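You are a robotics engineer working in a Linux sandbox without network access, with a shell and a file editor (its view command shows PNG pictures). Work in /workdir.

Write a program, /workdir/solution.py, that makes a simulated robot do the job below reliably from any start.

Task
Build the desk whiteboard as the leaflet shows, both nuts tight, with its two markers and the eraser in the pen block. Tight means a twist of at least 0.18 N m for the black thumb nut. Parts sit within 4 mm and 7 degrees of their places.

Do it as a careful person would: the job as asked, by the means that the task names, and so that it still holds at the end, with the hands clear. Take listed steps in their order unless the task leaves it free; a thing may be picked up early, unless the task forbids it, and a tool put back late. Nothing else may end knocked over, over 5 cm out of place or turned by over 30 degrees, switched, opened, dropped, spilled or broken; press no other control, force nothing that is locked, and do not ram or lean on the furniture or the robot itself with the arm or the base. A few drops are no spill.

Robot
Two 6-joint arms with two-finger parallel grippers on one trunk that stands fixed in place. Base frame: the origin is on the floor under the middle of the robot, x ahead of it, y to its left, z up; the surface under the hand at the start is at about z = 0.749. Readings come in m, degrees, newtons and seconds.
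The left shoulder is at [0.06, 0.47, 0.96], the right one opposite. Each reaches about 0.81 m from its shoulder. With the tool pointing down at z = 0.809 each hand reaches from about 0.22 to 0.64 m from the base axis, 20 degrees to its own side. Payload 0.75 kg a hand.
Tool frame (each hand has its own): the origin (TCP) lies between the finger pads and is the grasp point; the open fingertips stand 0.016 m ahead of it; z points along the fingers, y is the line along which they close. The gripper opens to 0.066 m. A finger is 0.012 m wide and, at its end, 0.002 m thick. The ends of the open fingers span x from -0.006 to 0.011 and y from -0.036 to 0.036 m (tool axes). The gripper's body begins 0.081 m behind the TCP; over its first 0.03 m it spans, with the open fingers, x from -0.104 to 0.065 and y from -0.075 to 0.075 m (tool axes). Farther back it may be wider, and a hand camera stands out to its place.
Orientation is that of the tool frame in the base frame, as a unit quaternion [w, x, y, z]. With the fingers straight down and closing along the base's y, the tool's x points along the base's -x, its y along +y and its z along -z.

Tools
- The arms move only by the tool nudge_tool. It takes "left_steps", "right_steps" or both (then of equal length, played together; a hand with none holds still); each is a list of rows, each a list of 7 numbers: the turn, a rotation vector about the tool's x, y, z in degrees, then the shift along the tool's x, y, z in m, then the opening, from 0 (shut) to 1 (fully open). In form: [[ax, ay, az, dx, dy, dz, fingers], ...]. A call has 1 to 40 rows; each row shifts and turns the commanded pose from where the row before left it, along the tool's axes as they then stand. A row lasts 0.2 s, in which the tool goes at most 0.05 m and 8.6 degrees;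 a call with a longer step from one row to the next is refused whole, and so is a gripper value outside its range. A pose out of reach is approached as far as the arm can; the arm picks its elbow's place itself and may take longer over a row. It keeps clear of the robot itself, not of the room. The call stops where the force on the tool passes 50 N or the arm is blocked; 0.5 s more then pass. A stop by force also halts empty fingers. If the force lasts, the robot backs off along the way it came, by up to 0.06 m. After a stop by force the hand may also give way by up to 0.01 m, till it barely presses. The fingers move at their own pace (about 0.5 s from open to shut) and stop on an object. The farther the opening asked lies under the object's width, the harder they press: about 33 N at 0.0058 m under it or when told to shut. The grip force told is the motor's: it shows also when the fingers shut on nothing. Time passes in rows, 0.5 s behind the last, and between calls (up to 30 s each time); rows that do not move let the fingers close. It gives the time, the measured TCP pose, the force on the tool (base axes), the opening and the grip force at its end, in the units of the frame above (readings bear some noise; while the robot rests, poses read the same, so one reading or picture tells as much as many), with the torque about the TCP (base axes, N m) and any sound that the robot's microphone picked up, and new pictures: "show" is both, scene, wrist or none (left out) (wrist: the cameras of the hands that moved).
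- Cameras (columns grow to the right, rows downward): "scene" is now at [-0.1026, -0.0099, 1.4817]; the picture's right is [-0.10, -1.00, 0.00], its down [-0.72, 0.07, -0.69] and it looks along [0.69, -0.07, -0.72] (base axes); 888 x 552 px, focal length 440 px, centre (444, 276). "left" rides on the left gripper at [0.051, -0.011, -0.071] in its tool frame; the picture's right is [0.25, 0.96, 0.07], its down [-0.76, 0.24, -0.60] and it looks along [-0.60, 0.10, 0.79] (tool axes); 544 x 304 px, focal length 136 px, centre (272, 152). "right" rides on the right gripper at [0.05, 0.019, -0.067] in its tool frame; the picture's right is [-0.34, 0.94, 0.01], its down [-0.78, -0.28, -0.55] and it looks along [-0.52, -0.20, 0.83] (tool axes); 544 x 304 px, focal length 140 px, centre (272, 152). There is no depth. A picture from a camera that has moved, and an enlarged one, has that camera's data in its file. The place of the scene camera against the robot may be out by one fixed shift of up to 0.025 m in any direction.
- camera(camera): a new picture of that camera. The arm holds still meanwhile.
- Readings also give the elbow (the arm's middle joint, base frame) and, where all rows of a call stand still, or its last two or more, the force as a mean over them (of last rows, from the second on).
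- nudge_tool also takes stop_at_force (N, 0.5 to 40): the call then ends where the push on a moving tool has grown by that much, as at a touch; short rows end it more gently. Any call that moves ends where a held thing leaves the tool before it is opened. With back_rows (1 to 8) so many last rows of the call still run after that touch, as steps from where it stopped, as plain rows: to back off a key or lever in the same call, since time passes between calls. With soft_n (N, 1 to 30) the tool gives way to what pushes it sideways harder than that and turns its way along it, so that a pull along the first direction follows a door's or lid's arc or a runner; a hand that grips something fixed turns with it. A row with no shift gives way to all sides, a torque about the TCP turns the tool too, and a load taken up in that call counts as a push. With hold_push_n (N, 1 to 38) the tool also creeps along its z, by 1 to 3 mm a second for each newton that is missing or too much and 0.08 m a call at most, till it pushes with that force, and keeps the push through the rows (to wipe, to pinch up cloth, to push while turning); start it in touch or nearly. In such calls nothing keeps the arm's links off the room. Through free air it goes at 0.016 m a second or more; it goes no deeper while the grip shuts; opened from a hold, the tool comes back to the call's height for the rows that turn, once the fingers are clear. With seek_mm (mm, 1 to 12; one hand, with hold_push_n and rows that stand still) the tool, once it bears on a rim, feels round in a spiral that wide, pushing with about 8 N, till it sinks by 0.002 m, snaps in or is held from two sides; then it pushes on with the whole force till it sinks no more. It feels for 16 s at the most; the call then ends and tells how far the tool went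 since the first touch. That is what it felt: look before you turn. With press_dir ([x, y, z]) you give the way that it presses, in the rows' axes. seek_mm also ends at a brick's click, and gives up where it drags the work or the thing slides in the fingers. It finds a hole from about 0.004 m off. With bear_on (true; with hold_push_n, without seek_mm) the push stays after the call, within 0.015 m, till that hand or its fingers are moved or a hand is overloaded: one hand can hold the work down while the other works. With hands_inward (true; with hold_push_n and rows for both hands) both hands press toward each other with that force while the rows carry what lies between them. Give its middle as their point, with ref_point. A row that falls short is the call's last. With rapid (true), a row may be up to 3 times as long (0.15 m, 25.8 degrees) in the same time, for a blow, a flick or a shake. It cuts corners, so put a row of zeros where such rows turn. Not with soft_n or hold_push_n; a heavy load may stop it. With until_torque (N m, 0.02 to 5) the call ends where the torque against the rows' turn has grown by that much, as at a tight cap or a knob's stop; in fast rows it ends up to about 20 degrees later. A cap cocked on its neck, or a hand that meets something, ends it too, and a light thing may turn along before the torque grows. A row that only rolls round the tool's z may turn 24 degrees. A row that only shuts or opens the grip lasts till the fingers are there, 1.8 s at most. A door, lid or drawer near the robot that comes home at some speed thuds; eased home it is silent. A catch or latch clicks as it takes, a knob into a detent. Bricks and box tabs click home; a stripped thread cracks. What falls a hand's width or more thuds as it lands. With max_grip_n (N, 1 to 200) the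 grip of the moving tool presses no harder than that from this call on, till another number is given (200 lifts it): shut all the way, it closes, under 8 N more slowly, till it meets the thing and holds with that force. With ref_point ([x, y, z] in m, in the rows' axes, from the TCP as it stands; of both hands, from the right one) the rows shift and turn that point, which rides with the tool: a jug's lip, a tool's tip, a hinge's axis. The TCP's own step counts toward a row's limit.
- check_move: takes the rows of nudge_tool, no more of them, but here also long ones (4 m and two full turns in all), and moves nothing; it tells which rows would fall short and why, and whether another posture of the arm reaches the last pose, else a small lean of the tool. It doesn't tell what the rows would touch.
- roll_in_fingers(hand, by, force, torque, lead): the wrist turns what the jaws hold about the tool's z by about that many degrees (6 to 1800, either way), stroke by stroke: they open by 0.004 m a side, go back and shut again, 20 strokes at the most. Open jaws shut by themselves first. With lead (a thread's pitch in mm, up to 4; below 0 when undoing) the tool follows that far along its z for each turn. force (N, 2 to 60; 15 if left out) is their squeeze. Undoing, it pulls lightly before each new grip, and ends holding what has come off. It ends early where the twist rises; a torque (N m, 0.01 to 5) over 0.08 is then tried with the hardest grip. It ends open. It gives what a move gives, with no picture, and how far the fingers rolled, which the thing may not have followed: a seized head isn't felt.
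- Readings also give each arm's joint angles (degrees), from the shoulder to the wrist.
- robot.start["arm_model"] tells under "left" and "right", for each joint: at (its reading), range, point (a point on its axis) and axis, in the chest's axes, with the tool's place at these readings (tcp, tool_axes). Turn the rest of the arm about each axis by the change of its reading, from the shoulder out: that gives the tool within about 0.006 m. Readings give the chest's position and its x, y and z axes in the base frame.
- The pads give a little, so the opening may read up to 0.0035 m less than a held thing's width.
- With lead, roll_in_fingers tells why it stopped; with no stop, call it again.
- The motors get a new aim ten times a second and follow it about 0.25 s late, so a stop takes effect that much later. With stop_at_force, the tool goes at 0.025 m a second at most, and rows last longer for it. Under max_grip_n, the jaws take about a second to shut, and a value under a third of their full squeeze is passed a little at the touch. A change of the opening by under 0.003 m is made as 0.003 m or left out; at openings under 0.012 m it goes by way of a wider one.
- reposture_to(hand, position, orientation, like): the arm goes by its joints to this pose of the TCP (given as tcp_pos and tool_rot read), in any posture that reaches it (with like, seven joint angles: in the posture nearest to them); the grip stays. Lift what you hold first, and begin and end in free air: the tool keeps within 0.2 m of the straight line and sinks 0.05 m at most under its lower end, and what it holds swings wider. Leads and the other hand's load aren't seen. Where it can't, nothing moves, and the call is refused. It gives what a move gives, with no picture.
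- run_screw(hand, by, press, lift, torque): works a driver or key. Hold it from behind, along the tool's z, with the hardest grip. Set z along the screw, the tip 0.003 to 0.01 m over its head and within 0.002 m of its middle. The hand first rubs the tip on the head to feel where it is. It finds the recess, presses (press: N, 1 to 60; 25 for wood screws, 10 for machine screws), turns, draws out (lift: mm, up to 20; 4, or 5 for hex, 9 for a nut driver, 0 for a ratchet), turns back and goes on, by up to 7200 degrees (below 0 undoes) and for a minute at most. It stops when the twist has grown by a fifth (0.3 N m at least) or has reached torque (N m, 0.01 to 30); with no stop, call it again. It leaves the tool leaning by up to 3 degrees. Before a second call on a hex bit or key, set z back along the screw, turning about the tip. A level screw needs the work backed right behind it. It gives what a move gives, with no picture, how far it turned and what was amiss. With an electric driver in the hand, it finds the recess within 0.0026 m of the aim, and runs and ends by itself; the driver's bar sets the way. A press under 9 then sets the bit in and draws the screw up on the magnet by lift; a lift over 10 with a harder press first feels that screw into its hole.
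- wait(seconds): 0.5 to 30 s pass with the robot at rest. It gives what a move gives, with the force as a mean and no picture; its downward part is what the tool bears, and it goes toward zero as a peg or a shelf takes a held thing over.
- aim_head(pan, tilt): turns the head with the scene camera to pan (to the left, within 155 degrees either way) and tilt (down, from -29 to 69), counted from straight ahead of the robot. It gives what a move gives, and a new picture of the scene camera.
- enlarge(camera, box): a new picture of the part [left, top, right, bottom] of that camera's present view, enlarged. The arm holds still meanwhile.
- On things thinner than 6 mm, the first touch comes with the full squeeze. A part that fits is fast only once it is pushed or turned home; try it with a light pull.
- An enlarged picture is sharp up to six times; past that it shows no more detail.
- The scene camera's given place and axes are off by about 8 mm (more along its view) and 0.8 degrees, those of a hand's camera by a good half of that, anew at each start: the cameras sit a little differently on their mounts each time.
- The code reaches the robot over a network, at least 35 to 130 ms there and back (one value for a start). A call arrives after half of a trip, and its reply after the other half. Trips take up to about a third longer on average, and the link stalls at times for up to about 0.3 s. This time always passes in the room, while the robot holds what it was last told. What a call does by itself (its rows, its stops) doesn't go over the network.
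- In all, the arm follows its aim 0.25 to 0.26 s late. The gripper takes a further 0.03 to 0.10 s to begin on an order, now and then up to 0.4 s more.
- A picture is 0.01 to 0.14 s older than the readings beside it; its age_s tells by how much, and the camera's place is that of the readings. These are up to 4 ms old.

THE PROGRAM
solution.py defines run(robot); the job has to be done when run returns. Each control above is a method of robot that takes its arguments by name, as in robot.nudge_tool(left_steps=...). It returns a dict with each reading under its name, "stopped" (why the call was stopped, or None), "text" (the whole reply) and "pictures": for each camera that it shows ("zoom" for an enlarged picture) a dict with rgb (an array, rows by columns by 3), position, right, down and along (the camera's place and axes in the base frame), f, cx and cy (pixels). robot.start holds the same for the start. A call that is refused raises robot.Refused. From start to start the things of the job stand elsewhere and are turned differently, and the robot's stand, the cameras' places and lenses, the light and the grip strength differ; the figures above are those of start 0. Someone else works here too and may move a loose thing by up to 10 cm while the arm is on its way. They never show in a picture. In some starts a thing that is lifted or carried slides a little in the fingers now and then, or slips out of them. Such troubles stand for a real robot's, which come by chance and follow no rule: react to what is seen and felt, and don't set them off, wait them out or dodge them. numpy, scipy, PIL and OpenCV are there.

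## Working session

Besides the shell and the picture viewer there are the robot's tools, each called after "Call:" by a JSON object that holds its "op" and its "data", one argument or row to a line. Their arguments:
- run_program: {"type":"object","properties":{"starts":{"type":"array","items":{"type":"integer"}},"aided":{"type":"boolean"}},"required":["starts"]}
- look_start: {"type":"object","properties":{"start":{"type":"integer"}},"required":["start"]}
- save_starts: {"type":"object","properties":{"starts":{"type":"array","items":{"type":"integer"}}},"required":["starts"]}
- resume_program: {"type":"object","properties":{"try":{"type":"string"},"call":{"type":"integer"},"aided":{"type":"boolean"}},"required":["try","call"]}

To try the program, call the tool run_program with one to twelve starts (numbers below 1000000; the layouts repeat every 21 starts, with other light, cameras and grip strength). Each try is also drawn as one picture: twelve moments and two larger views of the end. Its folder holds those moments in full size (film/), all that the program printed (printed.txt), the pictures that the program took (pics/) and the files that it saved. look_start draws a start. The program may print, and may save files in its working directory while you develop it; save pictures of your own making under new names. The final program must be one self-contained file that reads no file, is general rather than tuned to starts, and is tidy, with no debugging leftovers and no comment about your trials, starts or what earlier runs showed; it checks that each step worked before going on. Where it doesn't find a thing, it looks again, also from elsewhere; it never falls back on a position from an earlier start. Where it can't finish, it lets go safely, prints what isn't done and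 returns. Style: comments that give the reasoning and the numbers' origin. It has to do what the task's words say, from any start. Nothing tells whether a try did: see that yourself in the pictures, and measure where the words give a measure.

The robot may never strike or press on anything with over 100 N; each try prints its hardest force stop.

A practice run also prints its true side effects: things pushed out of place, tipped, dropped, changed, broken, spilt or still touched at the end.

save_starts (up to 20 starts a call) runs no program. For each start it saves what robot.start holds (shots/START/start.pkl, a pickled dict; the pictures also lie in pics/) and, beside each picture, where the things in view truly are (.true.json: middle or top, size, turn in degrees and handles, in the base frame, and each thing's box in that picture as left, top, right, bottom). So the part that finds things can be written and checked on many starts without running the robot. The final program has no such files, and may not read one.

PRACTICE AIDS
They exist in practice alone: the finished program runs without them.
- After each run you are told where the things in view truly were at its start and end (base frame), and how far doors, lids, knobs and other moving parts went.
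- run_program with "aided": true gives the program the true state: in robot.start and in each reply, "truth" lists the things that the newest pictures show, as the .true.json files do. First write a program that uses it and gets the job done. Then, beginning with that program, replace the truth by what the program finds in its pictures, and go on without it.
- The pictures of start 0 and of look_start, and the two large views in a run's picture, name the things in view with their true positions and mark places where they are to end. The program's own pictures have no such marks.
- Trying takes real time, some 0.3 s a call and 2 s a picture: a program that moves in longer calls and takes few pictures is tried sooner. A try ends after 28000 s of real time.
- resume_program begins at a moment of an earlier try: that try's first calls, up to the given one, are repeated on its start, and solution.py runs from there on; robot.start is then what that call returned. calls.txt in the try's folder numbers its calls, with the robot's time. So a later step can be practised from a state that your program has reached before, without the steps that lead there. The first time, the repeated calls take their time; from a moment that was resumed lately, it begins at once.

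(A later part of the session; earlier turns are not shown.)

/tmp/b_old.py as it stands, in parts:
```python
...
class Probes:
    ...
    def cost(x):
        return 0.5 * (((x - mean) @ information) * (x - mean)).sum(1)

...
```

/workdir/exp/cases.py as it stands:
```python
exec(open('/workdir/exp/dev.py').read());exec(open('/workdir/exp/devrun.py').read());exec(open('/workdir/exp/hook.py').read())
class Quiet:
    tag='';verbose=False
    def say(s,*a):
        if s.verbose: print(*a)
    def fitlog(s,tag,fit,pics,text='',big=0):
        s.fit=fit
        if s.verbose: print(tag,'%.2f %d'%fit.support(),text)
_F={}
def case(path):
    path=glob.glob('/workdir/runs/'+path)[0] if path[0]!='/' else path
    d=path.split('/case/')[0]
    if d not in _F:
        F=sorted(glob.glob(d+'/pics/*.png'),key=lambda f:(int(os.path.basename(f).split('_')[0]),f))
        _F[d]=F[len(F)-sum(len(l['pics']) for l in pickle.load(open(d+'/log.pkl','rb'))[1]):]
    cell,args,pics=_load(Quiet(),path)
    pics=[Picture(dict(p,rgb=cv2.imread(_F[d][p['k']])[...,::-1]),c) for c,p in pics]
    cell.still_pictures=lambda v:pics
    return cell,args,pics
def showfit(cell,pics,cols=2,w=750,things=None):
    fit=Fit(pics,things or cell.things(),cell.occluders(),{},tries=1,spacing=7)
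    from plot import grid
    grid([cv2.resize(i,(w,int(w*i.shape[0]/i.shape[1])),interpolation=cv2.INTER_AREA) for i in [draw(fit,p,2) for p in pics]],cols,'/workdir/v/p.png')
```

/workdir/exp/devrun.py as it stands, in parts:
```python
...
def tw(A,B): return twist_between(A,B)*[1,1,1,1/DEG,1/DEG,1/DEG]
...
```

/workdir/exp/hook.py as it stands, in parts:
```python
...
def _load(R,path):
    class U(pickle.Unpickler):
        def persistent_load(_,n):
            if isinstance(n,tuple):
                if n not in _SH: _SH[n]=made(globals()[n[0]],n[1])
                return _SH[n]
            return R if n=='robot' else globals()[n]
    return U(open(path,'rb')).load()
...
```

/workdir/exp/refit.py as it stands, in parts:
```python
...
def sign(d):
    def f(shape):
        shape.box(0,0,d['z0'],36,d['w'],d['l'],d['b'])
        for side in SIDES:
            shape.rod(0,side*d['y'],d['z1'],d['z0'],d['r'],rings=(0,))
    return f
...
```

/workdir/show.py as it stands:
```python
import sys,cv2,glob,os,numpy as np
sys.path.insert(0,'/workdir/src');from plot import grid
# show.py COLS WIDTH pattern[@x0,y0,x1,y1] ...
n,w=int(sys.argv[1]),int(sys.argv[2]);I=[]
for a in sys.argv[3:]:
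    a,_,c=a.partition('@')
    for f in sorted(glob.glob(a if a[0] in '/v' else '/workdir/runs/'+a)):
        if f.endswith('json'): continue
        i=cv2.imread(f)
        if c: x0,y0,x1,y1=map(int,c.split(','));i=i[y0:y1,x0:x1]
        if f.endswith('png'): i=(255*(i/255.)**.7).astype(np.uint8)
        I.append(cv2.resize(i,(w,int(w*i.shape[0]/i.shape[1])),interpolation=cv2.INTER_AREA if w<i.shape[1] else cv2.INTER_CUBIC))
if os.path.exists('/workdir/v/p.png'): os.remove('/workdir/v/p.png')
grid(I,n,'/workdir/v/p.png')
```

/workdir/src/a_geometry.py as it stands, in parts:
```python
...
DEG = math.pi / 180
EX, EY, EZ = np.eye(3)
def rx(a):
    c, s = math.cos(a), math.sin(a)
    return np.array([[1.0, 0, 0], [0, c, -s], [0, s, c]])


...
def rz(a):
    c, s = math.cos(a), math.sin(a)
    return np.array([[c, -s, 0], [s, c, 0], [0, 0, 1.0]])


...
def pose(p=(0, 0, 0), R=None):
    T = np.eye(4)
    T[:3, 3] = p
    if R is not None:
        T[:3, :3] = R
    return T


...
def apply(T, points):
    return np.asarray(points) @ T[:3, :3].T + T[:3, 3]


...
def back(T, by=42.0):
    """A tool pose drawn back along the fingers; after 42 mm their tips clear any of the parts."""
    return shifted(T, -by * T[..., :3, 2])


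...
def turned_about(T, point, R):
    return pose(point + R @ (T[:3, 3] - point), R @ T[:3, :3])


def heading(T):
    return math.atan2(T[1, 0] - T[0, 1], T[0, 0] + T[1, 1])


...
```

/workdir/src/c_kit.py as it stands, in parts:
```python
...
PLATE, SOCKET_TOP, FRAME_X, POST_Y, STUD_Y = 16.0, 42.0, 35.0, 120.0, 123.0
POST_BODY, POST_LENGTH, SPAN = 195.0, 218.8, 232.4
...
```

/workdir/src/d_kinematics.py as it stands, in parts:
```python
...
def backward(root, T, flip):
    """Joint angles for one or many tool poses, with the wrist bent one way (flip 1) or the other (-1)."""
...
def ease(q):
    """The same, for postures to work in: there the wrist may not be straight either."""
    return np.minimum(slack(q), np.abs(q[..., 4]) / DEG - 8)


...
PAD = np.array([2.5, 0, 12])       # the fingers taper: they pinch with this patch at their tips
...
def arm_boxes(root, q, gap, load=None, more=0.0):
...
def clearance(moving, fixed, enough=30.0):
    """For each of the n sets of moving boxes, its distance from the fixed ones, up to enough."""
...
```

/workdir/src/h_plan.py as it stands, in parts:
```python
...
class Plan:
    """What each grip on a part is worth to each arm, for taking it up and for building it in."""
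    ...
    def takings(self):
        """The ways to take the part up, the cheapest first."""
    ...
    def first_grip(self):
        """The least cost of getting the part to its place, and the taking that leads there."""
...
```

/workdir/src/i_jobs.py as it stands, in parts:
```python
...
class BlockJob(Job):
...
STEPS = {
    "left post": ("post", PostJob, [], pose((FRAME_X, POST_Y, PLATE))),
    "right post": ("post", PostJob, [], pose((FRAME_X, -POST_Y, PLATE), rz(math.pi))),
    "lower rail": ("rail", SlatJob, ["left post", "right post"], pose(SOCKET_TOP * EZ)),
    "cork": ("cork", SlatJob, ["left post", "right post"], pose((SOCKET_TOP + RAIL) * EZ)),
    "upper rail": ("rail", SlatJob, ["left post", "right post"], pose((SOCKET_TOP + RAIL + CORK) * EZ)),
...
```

View /workdir/v/p.png

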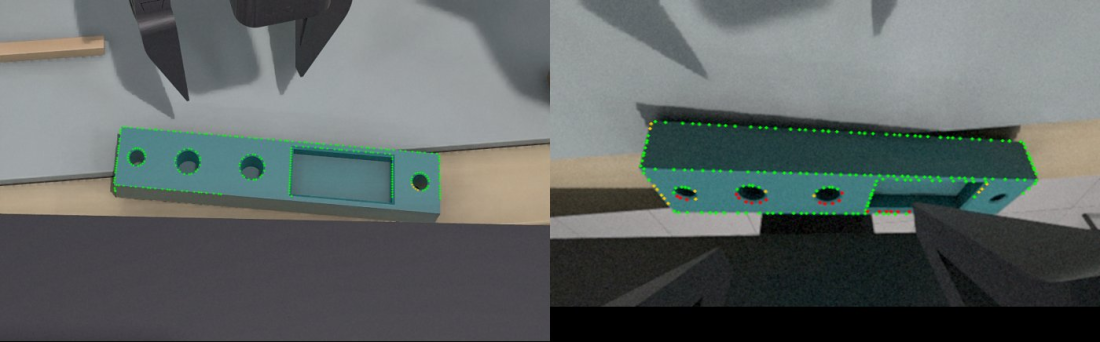

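```bash
cd /workdir && ls runs/035_start96/case | grep '^11[89]'; cat > /tmp/t.py <<'E'
__name__='x'
exec(open('/workdir/exp/fallen.py').read())
cell,args,pics=case('035_start96/case/1193*')
part=[p for p in cell.parts if p.name=='block'][0]
print(part.T)
plan=Plan(cell,BlockJob(cell,part,[cell.foot],STEPS['block'][3]))
for t in plan.takings()[:8]: print('%.1f'%t.cost,t.arm.name,np.rint(t.posture/DEG),apply(t.grip,PAD),(part.T@t.grip)[:3,2],t.span)
print(plan.first_grip()[0])
g=plan.grips
for k in range(len(g.width)):
  T=part.T@g.T[0,k]
  if plan.cost[k]<0.1 and T[2,2]<-.6:
    for tilt in (0,12,-12):
      Tt=T@turned_about(np.eye(4),PAD,rx(tilt*DEG))
      o=[]
      for arm in cell.arms:
        q=backward(arm.base,np.array([back(Tt),Tt]),1)
        o+=[np.rint(ease(q)),np.round(clearance(arm_boxes(arm.base,q,44),plan.fixed),1)]
      print(k,tilt,Tt[:3,2],*o)
E
python3 /tmp/t.py | head -60
```

```text
1187_look.pkl
1190_inspect.pkl
1193_look.pkl
[[  0.98   0.05  -0.18 226.56]
 [ -0.06   1.    -0.02 -20.22]
 [  0.18   0.03   0.98 760.97]
 [  0.     0.     0.     1.  ]]
inf
0 0 [ 0.18  0.02 -0.98] [6. 6.] [-11.  -20.5] [39. 34.] [-11.  -20.5]
0 12 [ 0.38  0.01 -0.92] [-3. -3.] [-22.5 -35.1] [38. 33.] [-22.5 -35.1]
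0 -12 [-0.03  0.03 -1.  ] [17. 17.] [ 1.8 -7.5] [37. 32.] [ 1.8 -7.5]
2 0 [ 0.18  0.02 -0.98] [30. 26.] [-11.1 -20.8] [-0. -1.] [-11.1 -20.8]
2 12 [-0.03  0.03 -1.  ] [27. 23.] [ 1.6 -7.8] [14. 14.] [ 1.6 -7.8]
2 -12 [ 0.38  0.01 -0.92] [31. 27.] [-22.7 -35.4] [6. 8.] [-22.7 -35.4]
4 0 [ 0.16 -0.24 -0.96] [10. 10.] [-10.4 -19.6] [26. 24.] [-10.4 -19.6]
4 12 [ 0.36 -0.25 -0.9 ] [6. 7.] [-24.7 -33.3] [26. 24.] [-24.7 -33.3]
4 -12 [-0.05 -0.22 -0.97] [29. 29.] [ 2.5 -7.5] [24. 23.] [ 2.5 -7.5]
6 0 [ 0.16 -0.24 -0.96] [32. 28.] [-10.7 -19.8] [ 0. -0.] [-10.7 -19.8]
6 12 [-0.05 -0.22 -0.97] [37. 32.] [ 2.4 -8. ] [8. 8.] [ 2.4 -8. ]
6 -12 [ 0.36 -0.25 -0.9 ] [30. 26.] [-24.7 -33.3] [-1. -0.] [-24.7 -33.3]
8 0 [ 0.13 -0.48 -0.87] [7. 4.] [-13.3 -18.5] [ 8. 11.] [-13.3 -18.5]
8 12 [ 0.33 -0.48 -0.81] [7. 5.] [-25.7 -33.9] [10. 12.] [-25.7 -33.9]
8 -12 [-0.08 -0.46 -0.88] [22. 18.] [ 3.7 -6.7] [4. 9.] [ 3.7 -6.7]
10 0 [ 0.13 -0.48 -0.87] [8. 5.] [-10.5 -18.9] [2. 1.] [-10.5 -18.9]
10 12 [-0.08 -0.46 -0.88] [22. 19.] [ 3.3 -7.3] [4. 4.] [ 3.3 -7.3]
10 -12 [ 0.33 -0.48 -0.81] [7. 5.] [-24.1 -33.9] [-1. -3.] [-24.1 -33.9]
12 0 [ 0.09 -0.69 -0.72] [7. 7.] [-15.6 -32.3] [-10. -12.] [-23.4 -31.8]
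12 12 [ 0.29 -0.69 -0.66] [11. 10.] [-36.5 -48.2] [-10. -13.] [-35.8 -48.1]
12 -12 [-0.11 -0.67 -0.74] [18. 17.] [  3.6 -18.5] [-10. -11.] [ -9.  -17.7]
86 0 [ 0.17  0.72 -0.67] [-10. -12.] [-32.  -33.6] [15. 14.] [-25.4 -36.9]
86 12 [-0.04  0.72 -0.7 ] [-10. -12.] [-24.2 -23.5] [19. 18.] [ -3.4 -23.6]
86 -12 [ 0.37  0.69 -0.62] [-11. -13.] [-54.8 -48.7] [15. 13.] [-48.2 -52. ]
88 0 [ 0.18  0.52 -0.84] [-10. -10.] [-17.4 -23.2] [-2. -6.] [-13.5 -22.2]
88 12 [ 0.38  0.49 -0.78] [-10.  -2.] [-27.1 -37.8] [8. 7.] [-25.9 -37.8]
88 -12 [-0.02  0.52 -0.86] [-10. -10.] [ -8.3 -11.8] [13. 10.] [-2.2 -7.7]
90 0 [ 0.18  0.52 -0.84] [-10. -10.] [-18.1 -24.1] [-3. -6.] [-16.6 -22.2]
90 12 [-0.02  0.52 -0.86] [-10. -10.] [ -9.2 -12.7] [12.  9.] [-2.2 -7.4]
90 -12 [ 0.38  0.49 -0.78] [-10.  -5.] [-29.1 -38. ] [8. 8.] [-28.7 -38. ]
92 0 [ 0.19  0.28 -0.94] [7. 6.] [-12.5 -21.6] [23. 18.] [-12.5 -21.6]
92 12 [ 0.39  0.26 -0.88] [ 0. -1.] [-25.5 -37.6] [24. 21.] [-25.5 -37.6]
92 -12 [-0.02  0.28 -0.96] [11. 11.] [ 2.  -6.7] [30. 25.] [ 2.  -6.7]
94 0 [ 0.19  0.28 -0.94] [14. 14.] [-12.8 -21.9] [1. 0.] [-12.8 -21.9]
94 12 [-0.02  0.28 -0.96] [ 9. 10.] [ 2.  -6.7] [28. 24.] [ 2.  -6.7]
94 -12 [ 0.39  0.26 -0.88] [17. 15.] [-25.5 -37.7] [21. 20.] [-25.5 -37.7]
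```

```bash
cd /workdir; awk '/===== sign/{p=1} p' runs/035_start91/out.txt | grep 'plan\|aside\|build\|shove\|SETBACK\|hand over' | sed 's/np.float64//g' | cut -c1-200 | head -14; grep -h 'plan sign\|plan nut\|swing' runs/035_start{122,118,95}/out.txt | cut -c1-150 | uniq
```

```text
[717 t907 w1269 c141]   plan sign direct inf take 0.9 build [7.63  inf] best inf
[717 t907 w1279 c150]   aside sign 18.9 [   0.      0.      1.    -96.26 -102.14   -0.8 ]
[717 t907 w1280 c150]   plan sign direct 2.1 take 0.9 build [2.34 1.14] best 2.1 right [ 0.    0.   23.82] z [ 0.    0.26 -0.97] y [-1.  0.  0.] span 11
[729 t938 w1301 c151]   build right 1.3 end [0. 0.] [ 38.  51.  57.  16.  67. -64.]
[756 t969 w1347 c162]   plan sign direct inf take 1.2 build [7.63  inf] best inf
[756 t969 w1358 c171]   aside sign 19.4 [   0.      0.      1.   -105.46  -41.15   -0.8 ]
[756 t969 w1358 c171]   plan sign direct 2.5 take 1.2 build [1.2  1.29] best 2.5 right [ 0.    0.   23.82] z [ 0.    0.5  -0.87] y [-1.  0. -0.] span 11
[773 t1006 w1384 c172]   build right 1.3 end [0. 0.] [ 39.  53.  58.  31.  58. -76.]
[803 t1037 w1430 c183]   plan sign direct inf take 1.2 build [7.63  inf] best inf
[803 t1037 w1440 c192]   aside sign 18.7 [   0.      0.      1.   -111.43   63.04   -0.8 ]
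[803 t1037 w1440 c192]   plan sign direct 2.2 take 1.2 build [0.94 2.55] best 2.2 left [ 0.    0.   23.82] z [-0.   -0.71 -0.71] y [ 1.  0. -0.] span 11
[816 t1073 w1464 c193]   build left 1.0 end [0. 0.] [-31.  43.  85. -60.  47. 105.]
[848 t1103 w1508 c204]   plan sign direct inf take 0.9 build [7.63  inf] best inf
[848 t1103 w1508 c204] SETBACK no grip on the sign leads to its place take:2376 < bring:2646 < build_in:2780 < step:2799 < <lambda>:2908 < persist:2871
[114 t159 w188 c43]   plan nut direct 12.4 take 6.6 build [ inf 0.94] best 12.4 right [-2.6  0.  11.4] z [ 0.87 -0.   -0.5 ] y [ 0. -1.  0.] span 25
[760 t948 w1268 c135]   plan sign direct 8.2 take 0.7 build [ inf 2.69] best 8.2 right [-0.   32.06 23.57] z [-0.   -0.71 -0.71] y [-1. -0.  0.] span 
[760 t948 w1269 c135]   plan sign direct 8.2 take 0.7 build [ inf 2.69] best 8.2 right [-0.   32.06 23.57] z [-0.   -0.71 -0.71] y [-1. -0.  0.] span 
[816 t1016 w1340 c142]   plan nut direct inf take 1.4 build [1.23 3.23] best inf
[816 t1016 w1345 c146]   plan nut direct 5.8 take 1.4 build [5.99 3.54] best 5.8 right [-0.   0.   9.9] z [-0.07  0.25 -0.97] y [0.97 0.26 0.  ] span 
[857 t1078 w1408 c151]   plan nut direct 5.3 take 2.1 build [1.23 3.23] best 5.3 left [ 0.  -0.   9.9] z [ 0.18 -0.68 -0.71] y [ 0.97  0.26 -0.  ] spa
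[907 t1132 w1477 c155]   swing left 56 lean 45 [-49.  34.  59.  32.  51. -47.]
[1040 t1562 w2296 c161]   plan nut direct 3.6 take 1.4 build [ inf 1.02] best 3.6 right [0.  0.  9.9] z [ 0.25  0.43 -0.87] y [-0.87  0.5  -0.  ] span
[1086 t1604 w2360 c165]   swing right 64 lean 15 [ 24.  42.  34.   9.  92. -36.]
[1159 t1744 w2646 c168]   swing right 64 lean 15 [ 24.  40.  37.   9.  90. -34.]
[735 t923 w1336 c131]   plan sign direct inf take 3.5 build [ 3.36 12.78] best 13.5 right [ 0.    0.   22.79] z [0.97 0.26 0.  ] y [-0.  0.  1.] span 
[814 t1024 w1442 c138]   plan nut direct inf take 2.1 build [0.96 3.2 ] best inf
[814 t1024 w1443 c139]   plan nut direct 4.2 take 2.1 build [2.33 1.93] best 4.2 right [ 0.   -0.   10.41] z [ 0.22  0.13 -0.97] y [-0.5   0.87  0.  ]
[855 t1075 w1505 c143]   plan nut direct 3.8 take 1.6 build [0.96 3.2 ] best 3.8 left [-0.   -0.   10.41] z [ 0.43 -0.25 -0.87] y [ 0.5   0.87 -0.  ] 
[893 t1120 w1564 c147]   swing left 64 lean 30 [-46.  36.  45.  18.  75. -38.]
[1017 t1440 w2251 c153]   plan nut direct 3.4 take 1.2 build [ inf 1.03] best 3.4 right [-0.    0.   10.41] z [-0.35  0.35 -0.87] y [-0.71 -0.71 -0.  
[1062 t1485 w2322 c157]   swing right 72 lean 30 [ 23.  33.  49.  21.  77. -46.]
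[721 t889 w1243 c117]   plan sign direct inf take 4.6 build [2.86 2.72] best 13.2 left [-0.   33.57 24.68] z [-0.   -0.26 -0.97] y [-1.  0.  0.] span 
[795 t961 w1329 c124]   plan nut direct inf take 1.4 build [0.94 3.41] best inf
[795 t961 w1330 c125]   plan nut direct 3.1 take 1.4 build [1.62 1.68] best 3.1 right [ 0.   -0.   10.37] z [ 0.  0. -1.] y [-0.5   0.87 -0.  ] span 2
[836 t1013 w1390 c130]   plan nut direct 3.3 take 1.5 build [0.94 3.41] best 3.3 left [-0.   -0.   10.37] z [ 0.48 -0.13 -0.87] y [0.26 0.97 0.  ] spa
[877 t1057 w1444 c134]   swing left 72 lean 30 [-46.  33.  53.  21.  73. -46.]
[1005 t1397 w2126 c140]   plan nut direct 11.1 take 7.2 build [ inf 0.98] best 11.1 right [-1.06 -1.06 12.96] z [ 0.35  0.35 -0.87] y [-0.71  0.71 -0.
[1042 t1439 w2191 c144]   swing right 80 lean 30 [ 24.  31.  55.  23.  74. -52.]
```

```bash
cd /workdir && awk '/===== upper rail/{p=1} p' runs/035_start106/out.txt | grep -v 'crept\|usual' | sed 's/np.float64//g; s/ w[0-9]* c[0-9]*//' | cut -c1-230 | sed -n '20,85p'
```

```text
[459 t606]     pre err [-1.5  -2.14  0.48 -0.13  0.07 -0.01] F [ -4. -10.   1.] M [ 0.1  -0.1  -0.32] gap 28.4
[463 t608]   fit survey over sup 0.74 973 rail 0.84 226 trim[ 0.76  0.79  0.3  -0.06  0.19 -0.05] trim[ 0.25 -1.08 -0.46  0.02 -0.13 -0.28]
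[463 t608]     slid [-0.08  0.06  0.24  0.06  0.05 -0.02] least 0.80
[464 t610]     near err [-0.33 -0.51  0.05 -0.17 -0.26 -0.07] F [ -5. -12.   1.] M [ 0.04 -0.12 -0.31] gap 28.4
[465 t612]     at err [ 0.14 -0.06 -1.11  0.17 -0.1  -0.15] F [ -6. -11.  -0.] M [ 0.08 -0.12 -0.28] gap 28.4
[466 t613]     shut on 13.2 err [ 0.55  0.2  -0.71 -0.03 -0.14 -0.16] F [ -4. -11.  -1.] M [ 0.08 -0.3  -0.23] gap 12.2
[468 t615]     open err [-1.07  2.27  1.83 -0.09 -0.01 -0.16] F [ 6. -4. -3.] M [ 0.08  0.22 -0.13] gap 27.0
[473 t621]   fit survey held sup 0.76 792 rail 0.85 158 trim[ 0.35 -1.32 -0.23  0.05 -0.14 -0.2 ]
[473 t621]     slid [-0.09 -0.    0.1   0.1   0.23 -0.02] least 0.80
[473 t621]   build right 3.2 end [16.  0.] [  47.   42.   79. -131.   43. -130.]
[479 t629]   fit survey hover sup 0.76 471 rail 0.88 261 post 0.82 187 post 0.46 79 trim[-0.38 -0.73  0.17 -0.04 -0.23 -0.15]
[479 t629]     slid [ 0.46  0.   -0.19 -0.46  0.06  0.04] least 0.85
[479 t629]     mates [ 0.08 -0.39  0.04  0.06 -0.06  0.53] [ 0.02  0.12 -0.01  0.21  1.2  -0.23]
[480 t632]     near err [-0.38 -0.07 -0.31 -0.21  0.17 -0.07] F [-2. -4.  4.] M [-0.06  0.28  0.19] gap 12.2 h 135.8 keys [ -0.19  -0.95 -12.83  -0.82  -0.6    0.15]
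[485 t634]   fit survey near sup 0.72 496 rail 0.86 257 post 0.85 192 post 0.45 82 trim[-0.22 -0.84  0.16 -0.03 -0.32 -0.17]
[485 t634]     slid [ 0.02 -0.08  0.05 -0.07  0.   -0.01] least 0.77
[485 t634]     mates [ 0.    0.    0.   -0.06 -0.01 -1.14] [ 0.    0.    0.   -0.03 -0.08 -0.76]
[486 t636]     arrive [ 0.52 -1.12  0.22  0.25  0.04 -0.05] bias [-0.   -0.08  0.23 -0.02  0.05 -0.02]
[487 t638]     arrive [ 0.55 -0.46  0.    0.11 -0.07 -0.05] bias [-0.02 -0.06  0.21 -0.07  0.07  0.05]
[487 t638]     entry err [ 0.55 -0.46  0.    0.11 -0.07 -0.05] F [2. 2. 4.] M [-0.02  0.33  0.11] gap 12.2 h 128.7 keys [  0.77  -1.23 -11.65   0.16  -0.95   0.14]
[488 t642]     to 103 err [-0.89  1.91  5.28 -2.32 -1.36  0.33] F [4. 3. 5.] M [-0.41  0.18  0.15] gap 12.2 h 111.7 keys [-1.43  1.57 -8.88 -0.88  1.78  0.12]
[489 t646]     wiggle err [-0.54  0.67  3.28 -0.45 -0.44  0.05] F [ 6.  6. -0.] M [-0.11 -0.18 -0.06] gap 12.2 h 111.6 keys [-0.6   0.62 -1.63 -0.68  0.62  0.12]
[491 t651]     wiggle err [ 0.1   0.45  2.25 -1.13 -0.55  0.27] F [12. 11.  0.] M [-0.18  0.11  0.02] gap 12.2 h 111.4 keys [-0.44  0.33 -4.26  0.3   0.41  0.12]
[493 t656]     wiggle err [ 0.92 -1.25  1.41 -0.09 -0.19 -0.1 ] F [12. 12. -2.] M [-0.1   0.22  0.21] gap 12.2 h 108.8 keys [ 1.23 -1.23 -0.25  0.74 -1.26  0.12]
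[499 t659]   fit survey inside sup 0.70 560 rail 0.85 240 post 0.85 194 post 0.41 111 trim[-0.28 -0.97  0.14 -0.07 -0.28 -0.16]
[499 t659]     slid [ 0.16 -0.01  0.02 -0.02  0.18 -0.16] least 0.78
[499 t659]     mates [ 0.    0.    0.   -0.04 -0.32  0.12] [ 0.    0.    0.    0.14 -0.27  0.8 ]
[499 t659]     inside? err [-0.31  0.29 -0.14  0.12 -0.16  0.18] F [1. 2. 3.] M [ 0.1  -0.09 -0.18] gap 12.2 h 102.7 keys [-0.45  0.39 -0.17  0.82  0.46  0.1 ]
[500 t661]     to 83 err [-0.05 -0.27  1.23  0.1  -0.15  0.26] F [-7. -6.  5.] M [-0.02  0.34  0.1 ] gap 12.2 h 84.3 keys [-0.62 -0.23  0.08  0.28 -0.19 -0.3 ]
[501 t663]     to 63 err [ 0.62 -1.22 -0.16 -0.05 -0.17  0.05] F [ -8. -10.   5.] M [-0.08  0.24  0.18] gap 12.2 h 62.7 keys [ 0.56 -1.2  -0.13  0.76 -1.19  0.06]
[502 t664]     to 43 err [ 1.48 -1.81  1.93 -0.15 -0.14  0.12] F [-6. -8.  6.] M [-0.06  0.31  0.3 ] gap 12.2 h 45.0 keys [ 1.28 -1.76 -0.54  1.61 -1.75  0.04]
[503 t666]     to 23 err [ 2.99 -2.48  4.87 -0.62 -0.52  0.12] F [-5. -8.  7.] M [-0.12  0.3   0.36] gap 12.2 h 28.7 keys [ 2.9  -2.42 -2.33  2.96 -2.41  0.03]
[504 t670]     wiggle err [ 2.32 -2.64  0.03 -0.18  0.13 -0.31] F [4. 3. 0.] M [ 0.02 -0.19  0.  ] gap 12.2 h 23.1 keys [ 3.1  -2.63 -0.68  1.91 -2.66  0.02]
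[506 t672]     to 16 err [ 2.08 -2.17  1.19 -0.19 -0.12  0.13] F [-7. -9.  6.] M [-0.03  0.33  0.23] gap 12.2 h 17.5 keys [ 1.86 -2.11 -0.7   2.26 -2.09  0.02]
[508 t673]   fit survey splay sup 0.66 643 post 0.84 179 post 0.53 169
[508 t673]     splay 7.7
[510 t677]     open err [ 0.1  -0.18  0.01  0.25  0.03  0.02] F [2. 2. 1.] M [-0.02  0.34  0.08] gap 21.2
[513 t686]     foot [-1.48 -0.36 -0.52] [ 0.84  0.31 -0.16] 0.88
[521 t688]   fit survey seated sup 0.66 2224 rail 0.47 481 post 0.83 408 post 0.28 402
[521 t688]     evident 0.47 0.44 colour 0.38
[521 t688]   seated [-0.35  0.02  1.47  0.46  0.39 -0.17] h 2.3 sup 0 least 0.00
[522 t688]     evident 0.51 0.46 colour 0.40
[522 t688]   fit hanging sup 0.51 257 
[522 t688]   seated [-0.07  0.17  6.52  0.57 -0.16  0.01] h 7.6 sup 0 least 0.00
Setback: the rail is not in its place
[522 t688] SETBACK the rail is not in its place step:2804 < <lambda>:2908 < persist:2871
[526 t692]     foot [-0.02  0.01 -0.01] [ 0.82  0.31 -0.16] 0.85
[530 t694]   fit survey seated sup 0.74 2208 rail 0.48 471 post 0.83 408 post 0.62 398
[530 t694]     evident 0.48 0.45 colour 0.44
[530 t694]   seated [-0.4  -0.48  1.51  0.19  0.14 -0.35] h 1.9 sup 0 least 0.00
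[531 t694]     evident 0.51 0.46 colour 0.41
[531 t694]   fit hanging sup 0.51 253 
[531 t694]   seated [-0.02  0.65  6.48  0.65 -0.08  0.1 ] h 7.7 sup 0 least 0.00
[537 t694]     foot [ 0.31 -0.08  0.01] [ 1.13  0.23 -0.15] 0.78
[537 t694]   search rail m 4.6 s 0.53 True lean [ 90. 420.   6.] up [0.22 0.93 0.28]
[542 t704]   fit survey look sup 0.61 148  trim[-1.33  0.7  -0.83 -0.1   0.02 -0.15]
[546 t705]   fit inspect rail sup 0.30 443 [-34, -34] least 0.248 hand 0.218 [ 11.07   4.83   3.76 -84.94  18.95   4.97]
[546 t705]   search rail m 2.1 s 0.44 False lean [ 78. 411.  12.] up [-0.03 -0.6   0.8 ]
[546 t705]   search rail m 1.4 s 0.48 False lean [100. 422.  11.] up [ 0.25  0.94 -0.25]
[546 t705]   fit inspect rail sup 0.30 455 [-39] least 0.267 hand 0.281 [ 17.75   5.75   0.44 -85.13  19.31   6.48]
Setback: the rail is not where it was seen
[546 t705] SETBACK the rail is not where it was seen inspect:1884 < fetch:2761 < step:2799 < <lambda>:2908 < persist:2871
[555 t712]     foot [ 0.01 -0.    0.  ] [ 1.14  0.23 -0.15] 0.79
[555 t712]   search rail m 6.4 s 0.46 True lean [ 81. 408.  14.] up [-0.01 -0.63  0.78]
[560 t722]   fit survey look sup 0.61 177  trim[-1.24  0.33 -0.47  0.12  0.03 -0.13]
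[564 t724]   fit inspect rail sup 0.40 518 [-17, -20] least 0.186 hand 0.306 [-8.34  0.76  8.   -0.57  0.78  0.59]
```

```bash
cd /workdir && ls runs/035_start106/fit | grep '^04[78]\|^049\|^050' | tr '\n' ' '; python3 show.py 1 1400 '035_start106/fit/0485*'; grep 'mates\|post 0\.[0-9]* [0-9]* post\|=====' runs/035_start106/out.txt | sed 's/ w[0-9]* c[0-9]*//; s/trim.*//' | cut -c1-120 | head -44
```

```text
0473_survey_held.jpg 0479_survey_hover.jpg 0485_survey_near.jpg 0499_survey_inside.jpg 0508_survey_splay.jpg [80 t116] ===== left post
[117 t153]     mates
[122 t157]     mates
[128 t162]     mates
[139 t177] ===== right post
[192 t252]     mates
[196 t255]     mates
[204 t265]     mates
[213 t280] ===== lower rail
[277 t364]   fit survey hover sup 0.83 402 rail 0.87 252 post 0.83 184 post 0.74 48 
[277 t364]     mates [-0.    0.    0.   -0.01 -0.03  0.84] [ 0.1   0.19  0.23 -0.   -0.03  0.41]
[283 t369]   fit survey near sup 0.82 459 rail 0.87 283 post 0.83 194 post 0.71 74 
[283 t369]     mates [ 0.    0.    0.    0.02  0.   -0.01] [ 0.    0.    0.    0.05 -0.07  0.47]
[291 t378]   fit survey inside sup 0.84 477 rail 0.86 247 post 0.83 193 post 0.82 95 
[291 t378]     mates [ 0.    0.    0.   -0.22  0.04  0.29] [ 0.    0.    0.    0.01 -0.25  0.32]
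[311 t421]   fit survey splay sup 0.63 547 post 0.84 193 post 0.81 132
[321 t447]   fit survey seated sup 0.83 1862 rail 0.90 440 post 0.80 355 post 0.80 353
[323 t449]   fit survey splay sup 0.83 773 post 0.84 197 post 0.83 198
[323 t449] ===== cork
[390 t522]   fit survey hover sup 0.79 475 cork 0.88 252 post 0.69 108 post 0.78 182 
[390 t522]     mates [ 0.01 -0.1  -0.01 -0.01  0.04 -1.  ] [ 0.05  0.27 -0.02 -0.02 -0.01 -0.26]
[396 t527]   fit survey near sup 0.83 590 cork 0.88 252 post 0.82 235 post 0.78 190 
[396 t527]     mates [ 0.    0.    0.   -0.03 -0.02 -0.96] [ 0.    0.    0.    0.04 -0.01 -0.07]
[404 t536]   fit survey inside sup 0.82 598 cork 0.85 238 post 0.85 250 post 0.76 194 
[404 t536]     mates [ 0.    0.    0.    0.03  0.06 -0.32] [ 0.    0.    0.   -0.02 -0.01 -0.7 ]
[412 t548]   fit survey splay sup 0.74 526 post 0.83 158 post 0.82 181
[425 t562]   fit survey seated sup 0.75 1873 cork 0.88 192 post 0.68 378 post 0.58 373
[427 t564]   fit survey splay sup 0.77 763 post 0.85 186 post 0.61 181
[427 t564] ===== upper rail
[479 t629]   fit survey hover sup 0.76 471 rail 0.88 261 post 0.82 187 post 0.46 79 
[479 t629]     mates [ 0.08 -0.39  0.04  0.06 -0.06  0.53] [ 0.02  0.12 -0.01  0.21  1.2  -0.23]
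[485 t634]   fit survey near sup 0.72 496 rail 0.86 257 post 0.85 192 post 0.45 82 
[485 t634]     mates [ 0.    0.    0.   -0.06 -0.01 -1.14] [ 0.    0.    0.   -0.03 -0.08 -0.76]
[499 t659]   fit survey inside sup 0.70 560 rail 0.85 240 post 0.85 194 post 0.41 111 
[499 t659]     mates [ 0.    0.    0.   -0.04 -0.32  0.12] [ 0.    0.    0.    0.14 -0.27  0.8 ]
[508 t673]   fit survey splay sup 0.66 643 post 0.84 179 post 0.53 169
[521 t688]   fit survey seated sup 0.66 2224 rail 0.47 481 post 0.83 408 post 0.28 402
[530 t694]   fit survey seated sup 0.74 2208 rail 0.48 471 post 0.83 408 post 0.62 398
```

View /workdir/v/p.png

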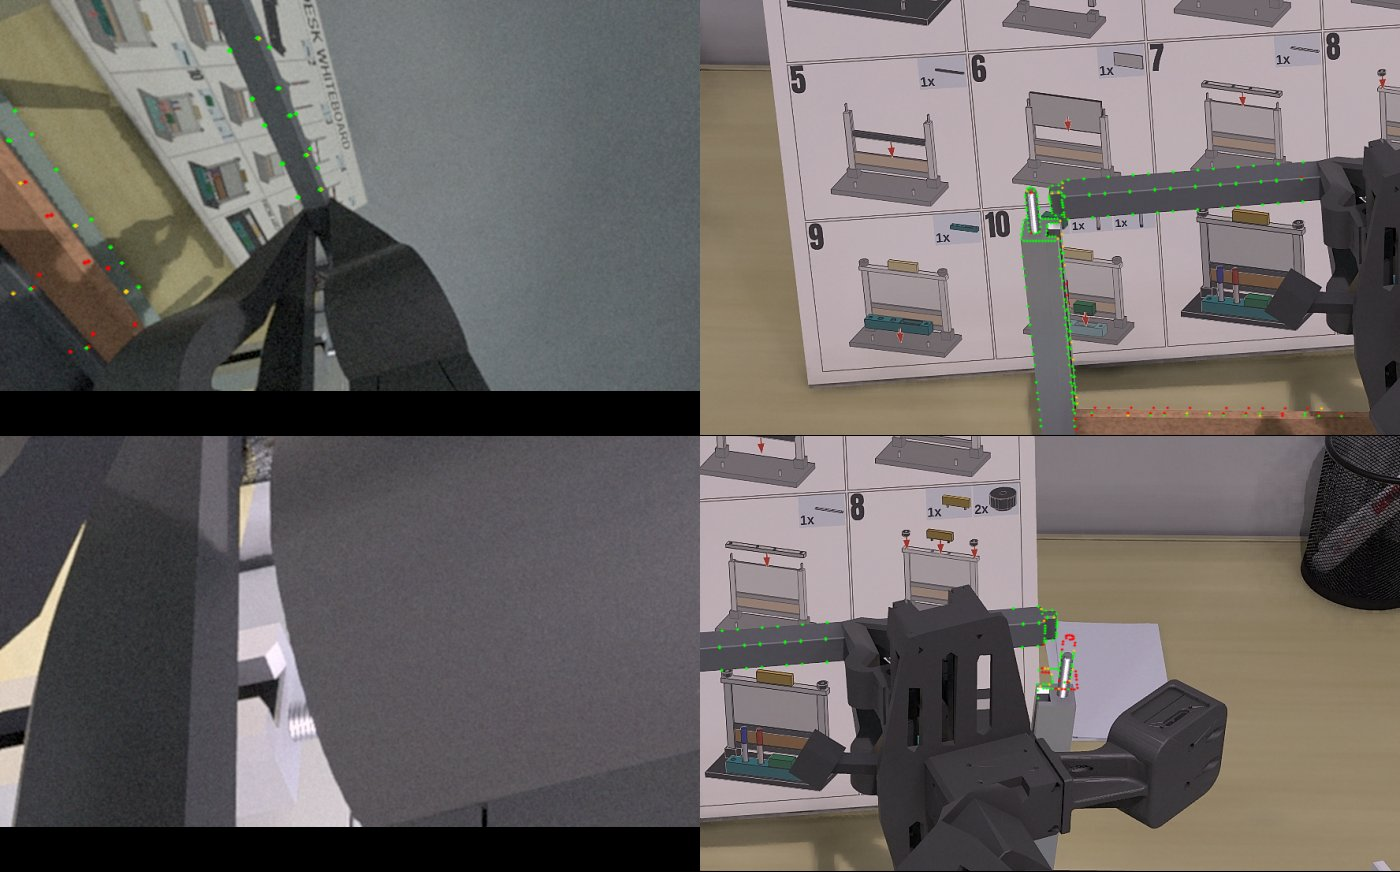

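```bash
cd /workdir && cat > exp/posts.py <<'E'
exec(open('/workdir/exp/cases.py').read())
def row(cell):
    ps=[p for p in cell.parts if p.name=='post' and p.parent is cell.foot]
    ps.sort(key=lambda p:-p.local[1,3])
    o=[]
    for p in ps:
        s=np.sign(p.local[1,3]);nom=pose(cell.scale*np.array((FRAME_X,s*POST_Y,PLATE)),rz(0 if s>0 else math.pi))
        top=apply(p.local,cell.scale*POST_BODY*EZ)-apply(nom,cell.scale*POST_BODY*EZ)
        o+=[*top[:2],tw(nom,p.local)[5]]
    return np.array(o)
if __name__=='__main__':
  for f in sorted(glob.glob('/workdir/runs/%s/case/*'%sys.argv[1])):
    n=int(os.path.basename(f)[:4])
    if int(sys.argv[2])<=n<=int(sys.argv[3]) and any(t in f for t in ('hover','near','inside','splay','seated','inspect')):
        cell=_load(Quiet(),f)[0];print(os.path.basename(f),row(cell),'foot',cell.foot.local[:2,3],'%.2f'%(heading(cell.foot.local)/DEG))
E
python3 exp/posts.py 035_start106 270 540; python3 show.py 1 1400 '035_start106/fit/0425*'; grep -n '^\[4[012][0-9] ' runs/035_start106/out.txt | sed 's/ w[0-9]* c[0-9]*//' | cut -c1-200
```

```text
0277_hover.pkl [-0.58 -0.42  0.34 -0.26  0.05  0.05] foot [0.32 0.02] 0.01
0283_near.pkl [-0.68 -0.41  1.18 -0.28  0.24  0.46] foot [0.32 0.02] 0.01
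0291_inside.pkl [-0.66 -0.48  1.17 -0.49  0.06  0.93] foot [0.32 0.02] 0.01
0311_splay.pkl [-0.56  0.22  1.46 -1.27  0.    1.25] foot [0.32 0.02] 0.01
0321_seated.pkl [ 0.33  0.56  1.97  1.78 -3.45 -0.5 ] foot [2.   0.77] 0.35
0323_splay.pkl [-0.35 -0.54  2.39 -0.6   0.11 -1.21] foot [2.   0.77] 0.35
0335_inspect.pkl [-0.52 -0.33  2.2  -0.67 -0.27 -1.09] foot [2.23 0.74] 0.36
0390_hover.pkl [-0.52 -0.33  2.2  -0.67 -0.27 -1.09] foot [2.23 0.74] 0.36
0396_near.pkl [-0.37 -0.41  1.2  -0.66  0.05 -1.35] foot [2.23 0.74] 0.36
0404_inside.pkl [-0.44 -0.3   0.24 -0.69 -0.08 -1.42] foot [2.23 0.74] 0.36
0412_splay.pkl [-0.25 -0.38 -0.08 -0.73  0.01 -2.12] foot [2.23 0.74] 0.36
0425_seated.pkl [ 6.01 -0.34  0.65  5.84 -6.15 -1.9 ] foot [2.01 0.74] 0.35
0427_splay.pkl [ 2.19 -0.2   1.89  7.52 -1.15 -1.91] foot [2.01 0.74] 0.35
0442_inspect.pkl [-0.77  0.2   1.48  8.13 -1.36 -1.8 ] foot [2.29 0.75] 0.37
0479_hover.pkl [-0.77  0.2   1.48  8.13 -1.36 -1.8 ] foot [2.29 0.75] 0.37
0485_near.pkl [-0.85 -0.37  2.   12.   -1.83 -2.03] foot [2.29 0.75] 0.37
0499_inside.pkl [-0.91 -0.16  0.87 11.72 -1.89 -2.78] foot [2.29 0.75] 0.37
0508_splay.pkl [-1.92 -0.06  0.98 10.89 -2.21 -1.97] foot [2.29 0.75] 0.37
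0521_seated.pkl [-0.28 -0.61  1.43  8.04 -8.12 -1.34] foot [0.83 0.33] -0.16
0530_seated.pkl [-0.7  -0.46  1.55  5.43 -4.56 -2.93] foot [0.81 0.34] -0.16
270:[404 t536]     usual 0.85 238 rare 0.86 238 merit 196.7 196.8 [ 0.02  0.    0.    0.   -0.01  0.  ]
271:[404 t536]   fit survey inside sup 0.82 598 cork 0.85 238 post 0.85 250 post 0.76 194 trim[-0.02 -0.03 -0.21  0.04  0.01  0.03]
272:[404 t536]     slid [ 0.08  0.01  0.03  0.08 -0.06  0.06] least 0.82
273:[404 t536]     mates [ 0.    0.    0.    0.03  0.06 -0.32] [ 0.    0.    0.   -0.02 -0.01 -0.7 ]
274:[404 t536]     inside? err [ 0.28  0.04  0.15  0.32  0.06 -0.04] F [-8. 10.  2.] M [ 0.03 -0.3   0.14] gap 31.7 h 136.4 keys [ 0.1  -0.03  0.    0.13 -0.03 -1.13]
275:[405 t539]     to 116 err [ 0.26 -0.27  1.35  0.16 -0.1  -0.01] F [-9. 12.  5.] M [-0.01  0.36 -0.16] gap 31.7 h 117.4 keys [ 0.32 -0.21  0.    0.27 -0.21 -0.63]
276:[406 t540]     to 96 err [ 0.08 -0.01  0.68  0.2   0.08  0.02] F [-11.  11.   6.] M [ 0.02  0.33 -0.15] gap 31.7 h 96.7 keys [ 0.02  0.05  0.    0.11  0.05 -0.76]
277:[407 t542]     to 76 err [ 0.16  0.23  0.34 -0.08 -0.13 -0.04] F [-7.  8.  4.] M [-0.16 -0.24  0.26] gap 32.4 h 76.3 keys [ 0.25  0.21 -0.27  0.11  0.21  0.  ]
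278:[408 t544]     to 56 err [ 0.86  0.7   1.68 -0.03 -0.24  0.13] F [-12.  12.   6.] M [ 0.01 -0.16 -0.02] gap 32.8 h 57.5 keys [ 0.72  0.73 -0.09  1.21  0.73  0.  ]
279:[409 t546]     to 36 err [-1.71 -0.59  2.82 -0.1  -0.45 -0.17] F [-11.  11.   6.] M [ 0.02 -0.41  0.14] gap 32.8 h 38.8 keys [-1.29 -0.67 -0.31 -1.93 -0.67  0.  ]
280:[410 t547]     to 24 err [-1.8  -2.38  2.02  0.07 -0.31 -0.33] F [-15.  14.   7.] M [ 0.03 -0.24  0.06] gap 32.8 h 26.2 keys [-1.13 -2.42  0.   -2.38 -2.41 -0.32]
281:[412 t548]     usual 0.86 159 rare 0.83 158 merit 83.4 104.1 [-0.01  0.16 -0.    0.05  0.01 -0.05]
282:[412 t548]   fit survey splay sup 0.74 526 post 0.83 158 post 0.82 181
283:[412 t548]     splay 5.8
284:[414 t551]     open err [-0.28 -0.8   0.66  0.12 -0.33 -0.33] F [ 5. -6. -6.] M [-0.04 -0.09  0.3 ] gap 41.8
285:[417 t560]     foot [-0.22  0.01 -0.01] [2.03 0.67 0.35] 0.86
286:[421 t561]     crept
287:[425 t562]   fit survey seated sup 0.75 1873 cork 0.88 192 post 0.68 378 post 0.58 373
288:[425 t562]     evident 0.88 0.50 colour 1.00
289:[425 t562]   seated [ 0.05 -0.68 -1.66 -0.02  0.03 -0.3 ] h -1.6 sup 0 least 1.00
290:[427 t564]     usual 0.85 186 rare 0.85 186 merit 83.4 83.6 [-0.03  0.18 -0.01  0.05  0.01  0.28]
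291:[427 t564]   fit survey splay sup 0.77 763 post 0.85 186 post 0.61 181
292:[427 t564]     splay 1.7
293:[427 t564] ===== upper rail
```

View /workdir/v/p.png

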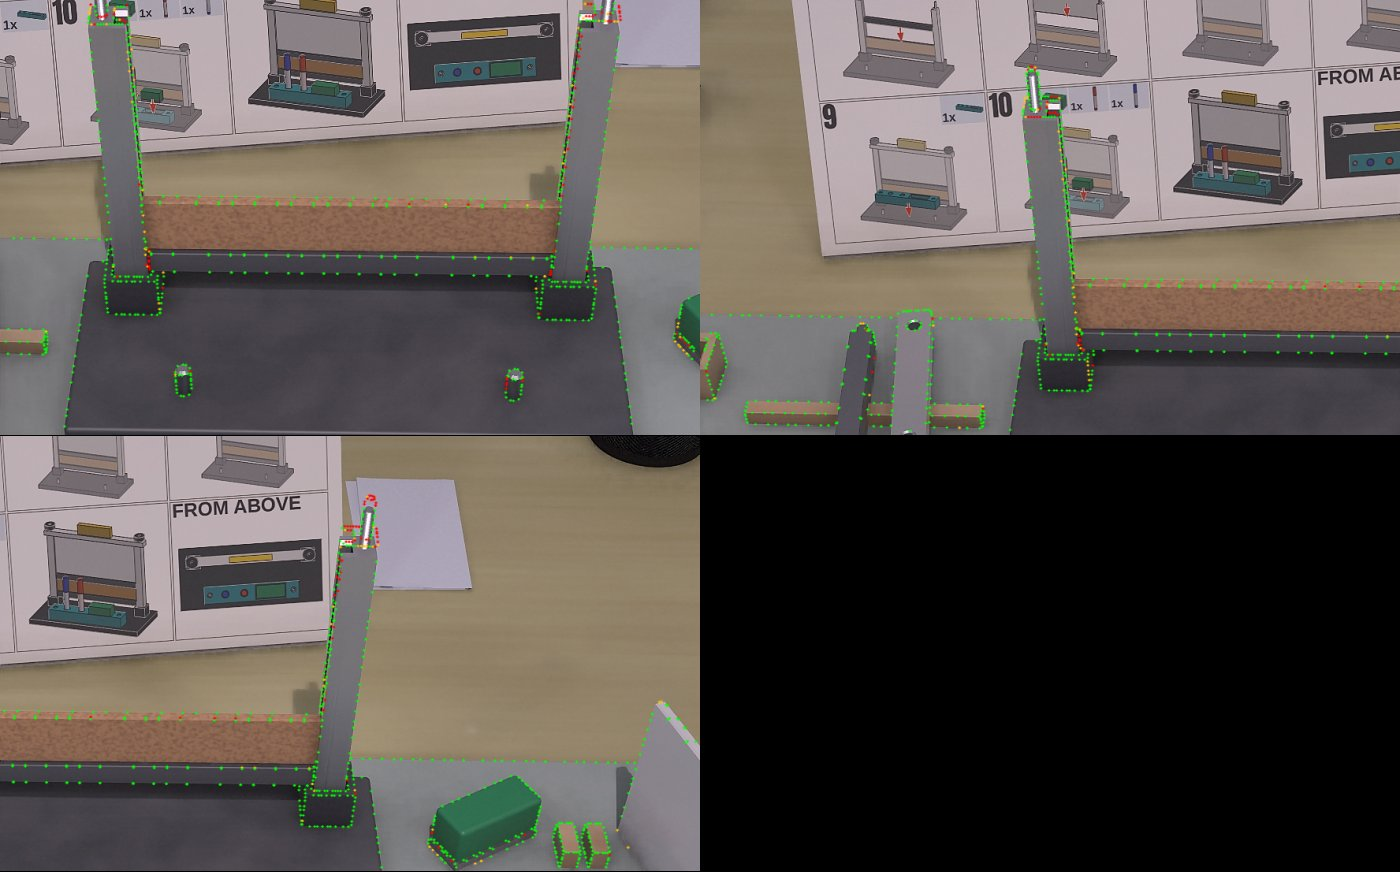

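```bash
cd /workdir; cat > /tmp/t.py <<'E'
__name__='x'
exec(open('/workdir/exp/posts.py').read())
np.set_printoptions(precision=1)
for r in sorted(glob.glob('/workdir/runs/035_*')+glob.glob('/workdir/runs/034_*102')):
    X=[]
    for f in sorted(glob.glob(r+'/case/*near*')):
        x=row(_load(Quiet(),f)[0])
        if len(x)==6: X.append(x)
    X=np.array(X)
    print(r[-8:]);print(' Lx',X[:9,0],'Ly',X[:9,1]);print(' Rx',X[:9,3],'Ry',X[:9,4])
E
python3 /tmp/t.py
```

```text
start102
 Lx [-0.8 -0.9 -0.9 -0.7 -0.4 -0.3 -0.4 -0.5] Ly [0.3 0.1 0.2 0.3 0.1 0.4 0.3 0.1]
 Rx [-0.1 -0.3  0.5 -0.8 -0.9 -0.6 -0.6 -0.9] Ry [ 0.1  0.  -1.   0.2 -0.  -0.1 -0.1  0.1]
start106
 Lx [-0.7 -0.4 -0.9] Ly [-0.4 -0.4 -0.4]
 Rx [-0.3 -0.7 12. ] Ry [ 0.2  0.1 -1.8]
start111
 Lx [-0.7 -0.4 -0.5 -0.8 -0.7 -0.7 -0.7 -0.8 -0.8] Ly [-0.1 -0.3 -0.2 -0.5 -0.6 -0.7 -0.3 -0.2 -0.2]
 Rx [-0.2 -0.6 -0.3 -0.3 -0.5 -0.4 -0.4 -0.7 -0.1] Ry [-0.1  0.1 -0.  -4.5 -2.8 -1.4 -1.4 -0.   0.3]
start118
 Lx [-0.6 -0.8 -0.4 -0.7 -0.6 -0.8 -0.8 -0.6 -0.4] Ly [-0.1  0.1  0.2 -0.   0.   0.   0.   0.3  0.1]
 Rx [ 0.1 -0.6 -0.  -0.5 -0.6 -0.6 -0.6 -0.6 -0.8] Ry [-0.   0.2 -0.2  0.1  0.1  0.2  0.2  0.2  0.9]
start122
 Lx [-0.8 -0.6 -0.6 -0.5 -0.7 -1.  -1.  -0.5 -0.7] Ly [ 0.1  0.  -0.  -0.1 -0.1  0.6  0.6  0.2 -0.2]
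 Rx [-0.4 -0.8 -0.1 -1.  -0.6 -0.7 -0.7 -0.7 -0.6] Ry [-0.2 -0.1 -0.2 -0.  -0.2 -0.4 -0.4 -0.4 -0.3]
_start86
 Lx [-0.5 -0.8 -0.2 -0.2 -0.4 -1.  -0.4 -0.3 -0.3] Ly [-0.3  0.1  0.1  0.1 -0.3 -0.  -0.2 -0.2 -0.2]
 Rx [-1.  -0.7  2.9 -0.7 -0.7 -0.7 -0.7 -0.7 -1.5] Ry [ 0.2  0.2 -0.9  0.1  0.  -0.  -0.  -0.2 -0.3]
_start91
 Lx [-0.4  0.7 -0.8 -0.6 -0.4 -0.3 -0.3 -0.3 -0.3] Ly [-0.2  0.2 -0.1 -0.3 -0.3 -0.3 -0.3 -0.3 -0.3]
 Rx [-0.5 -0.5 -0.4 -0.9 -0.7 -5.5 -5.5 -5.5 -5.5] Ry [0.1 0.4 0.3 0.1 0.  1.  1.  1.  1. ]
_start95
 Lx [-0.2 -1.1 -0.6 -0.3 -0.2 -0.4 -0.4 -0.3 -0.1] Ly [-0.1  0.3  0.3  0.1 -0.1  0.2  0.2  0.5 -0.1]
 Rx [-0.1 -0.4 -0.3 -1.8 -0.7 -0.8 -0.8 -0.8 -0.6] Ry [ 0.   0.1  0.2 -1.  -2.  -1.2 -1.2 -1.2 -0. ]
_start96
 Lx [-0.4 -0.5 -0.8 -0.3 -0.5 -0.8 -0.4 -0.3] Ly [-0.5  0.1  0.  -0.   0.2 -0.1  0.  -0.1]
 Rx [-0.5 -1.  -1.2 -1.1 -1.  -1.  -1.  -0.4] Ry [-0.1  0.2  0.2  0.1  0.1  0.6  0.6 -0.5]
```

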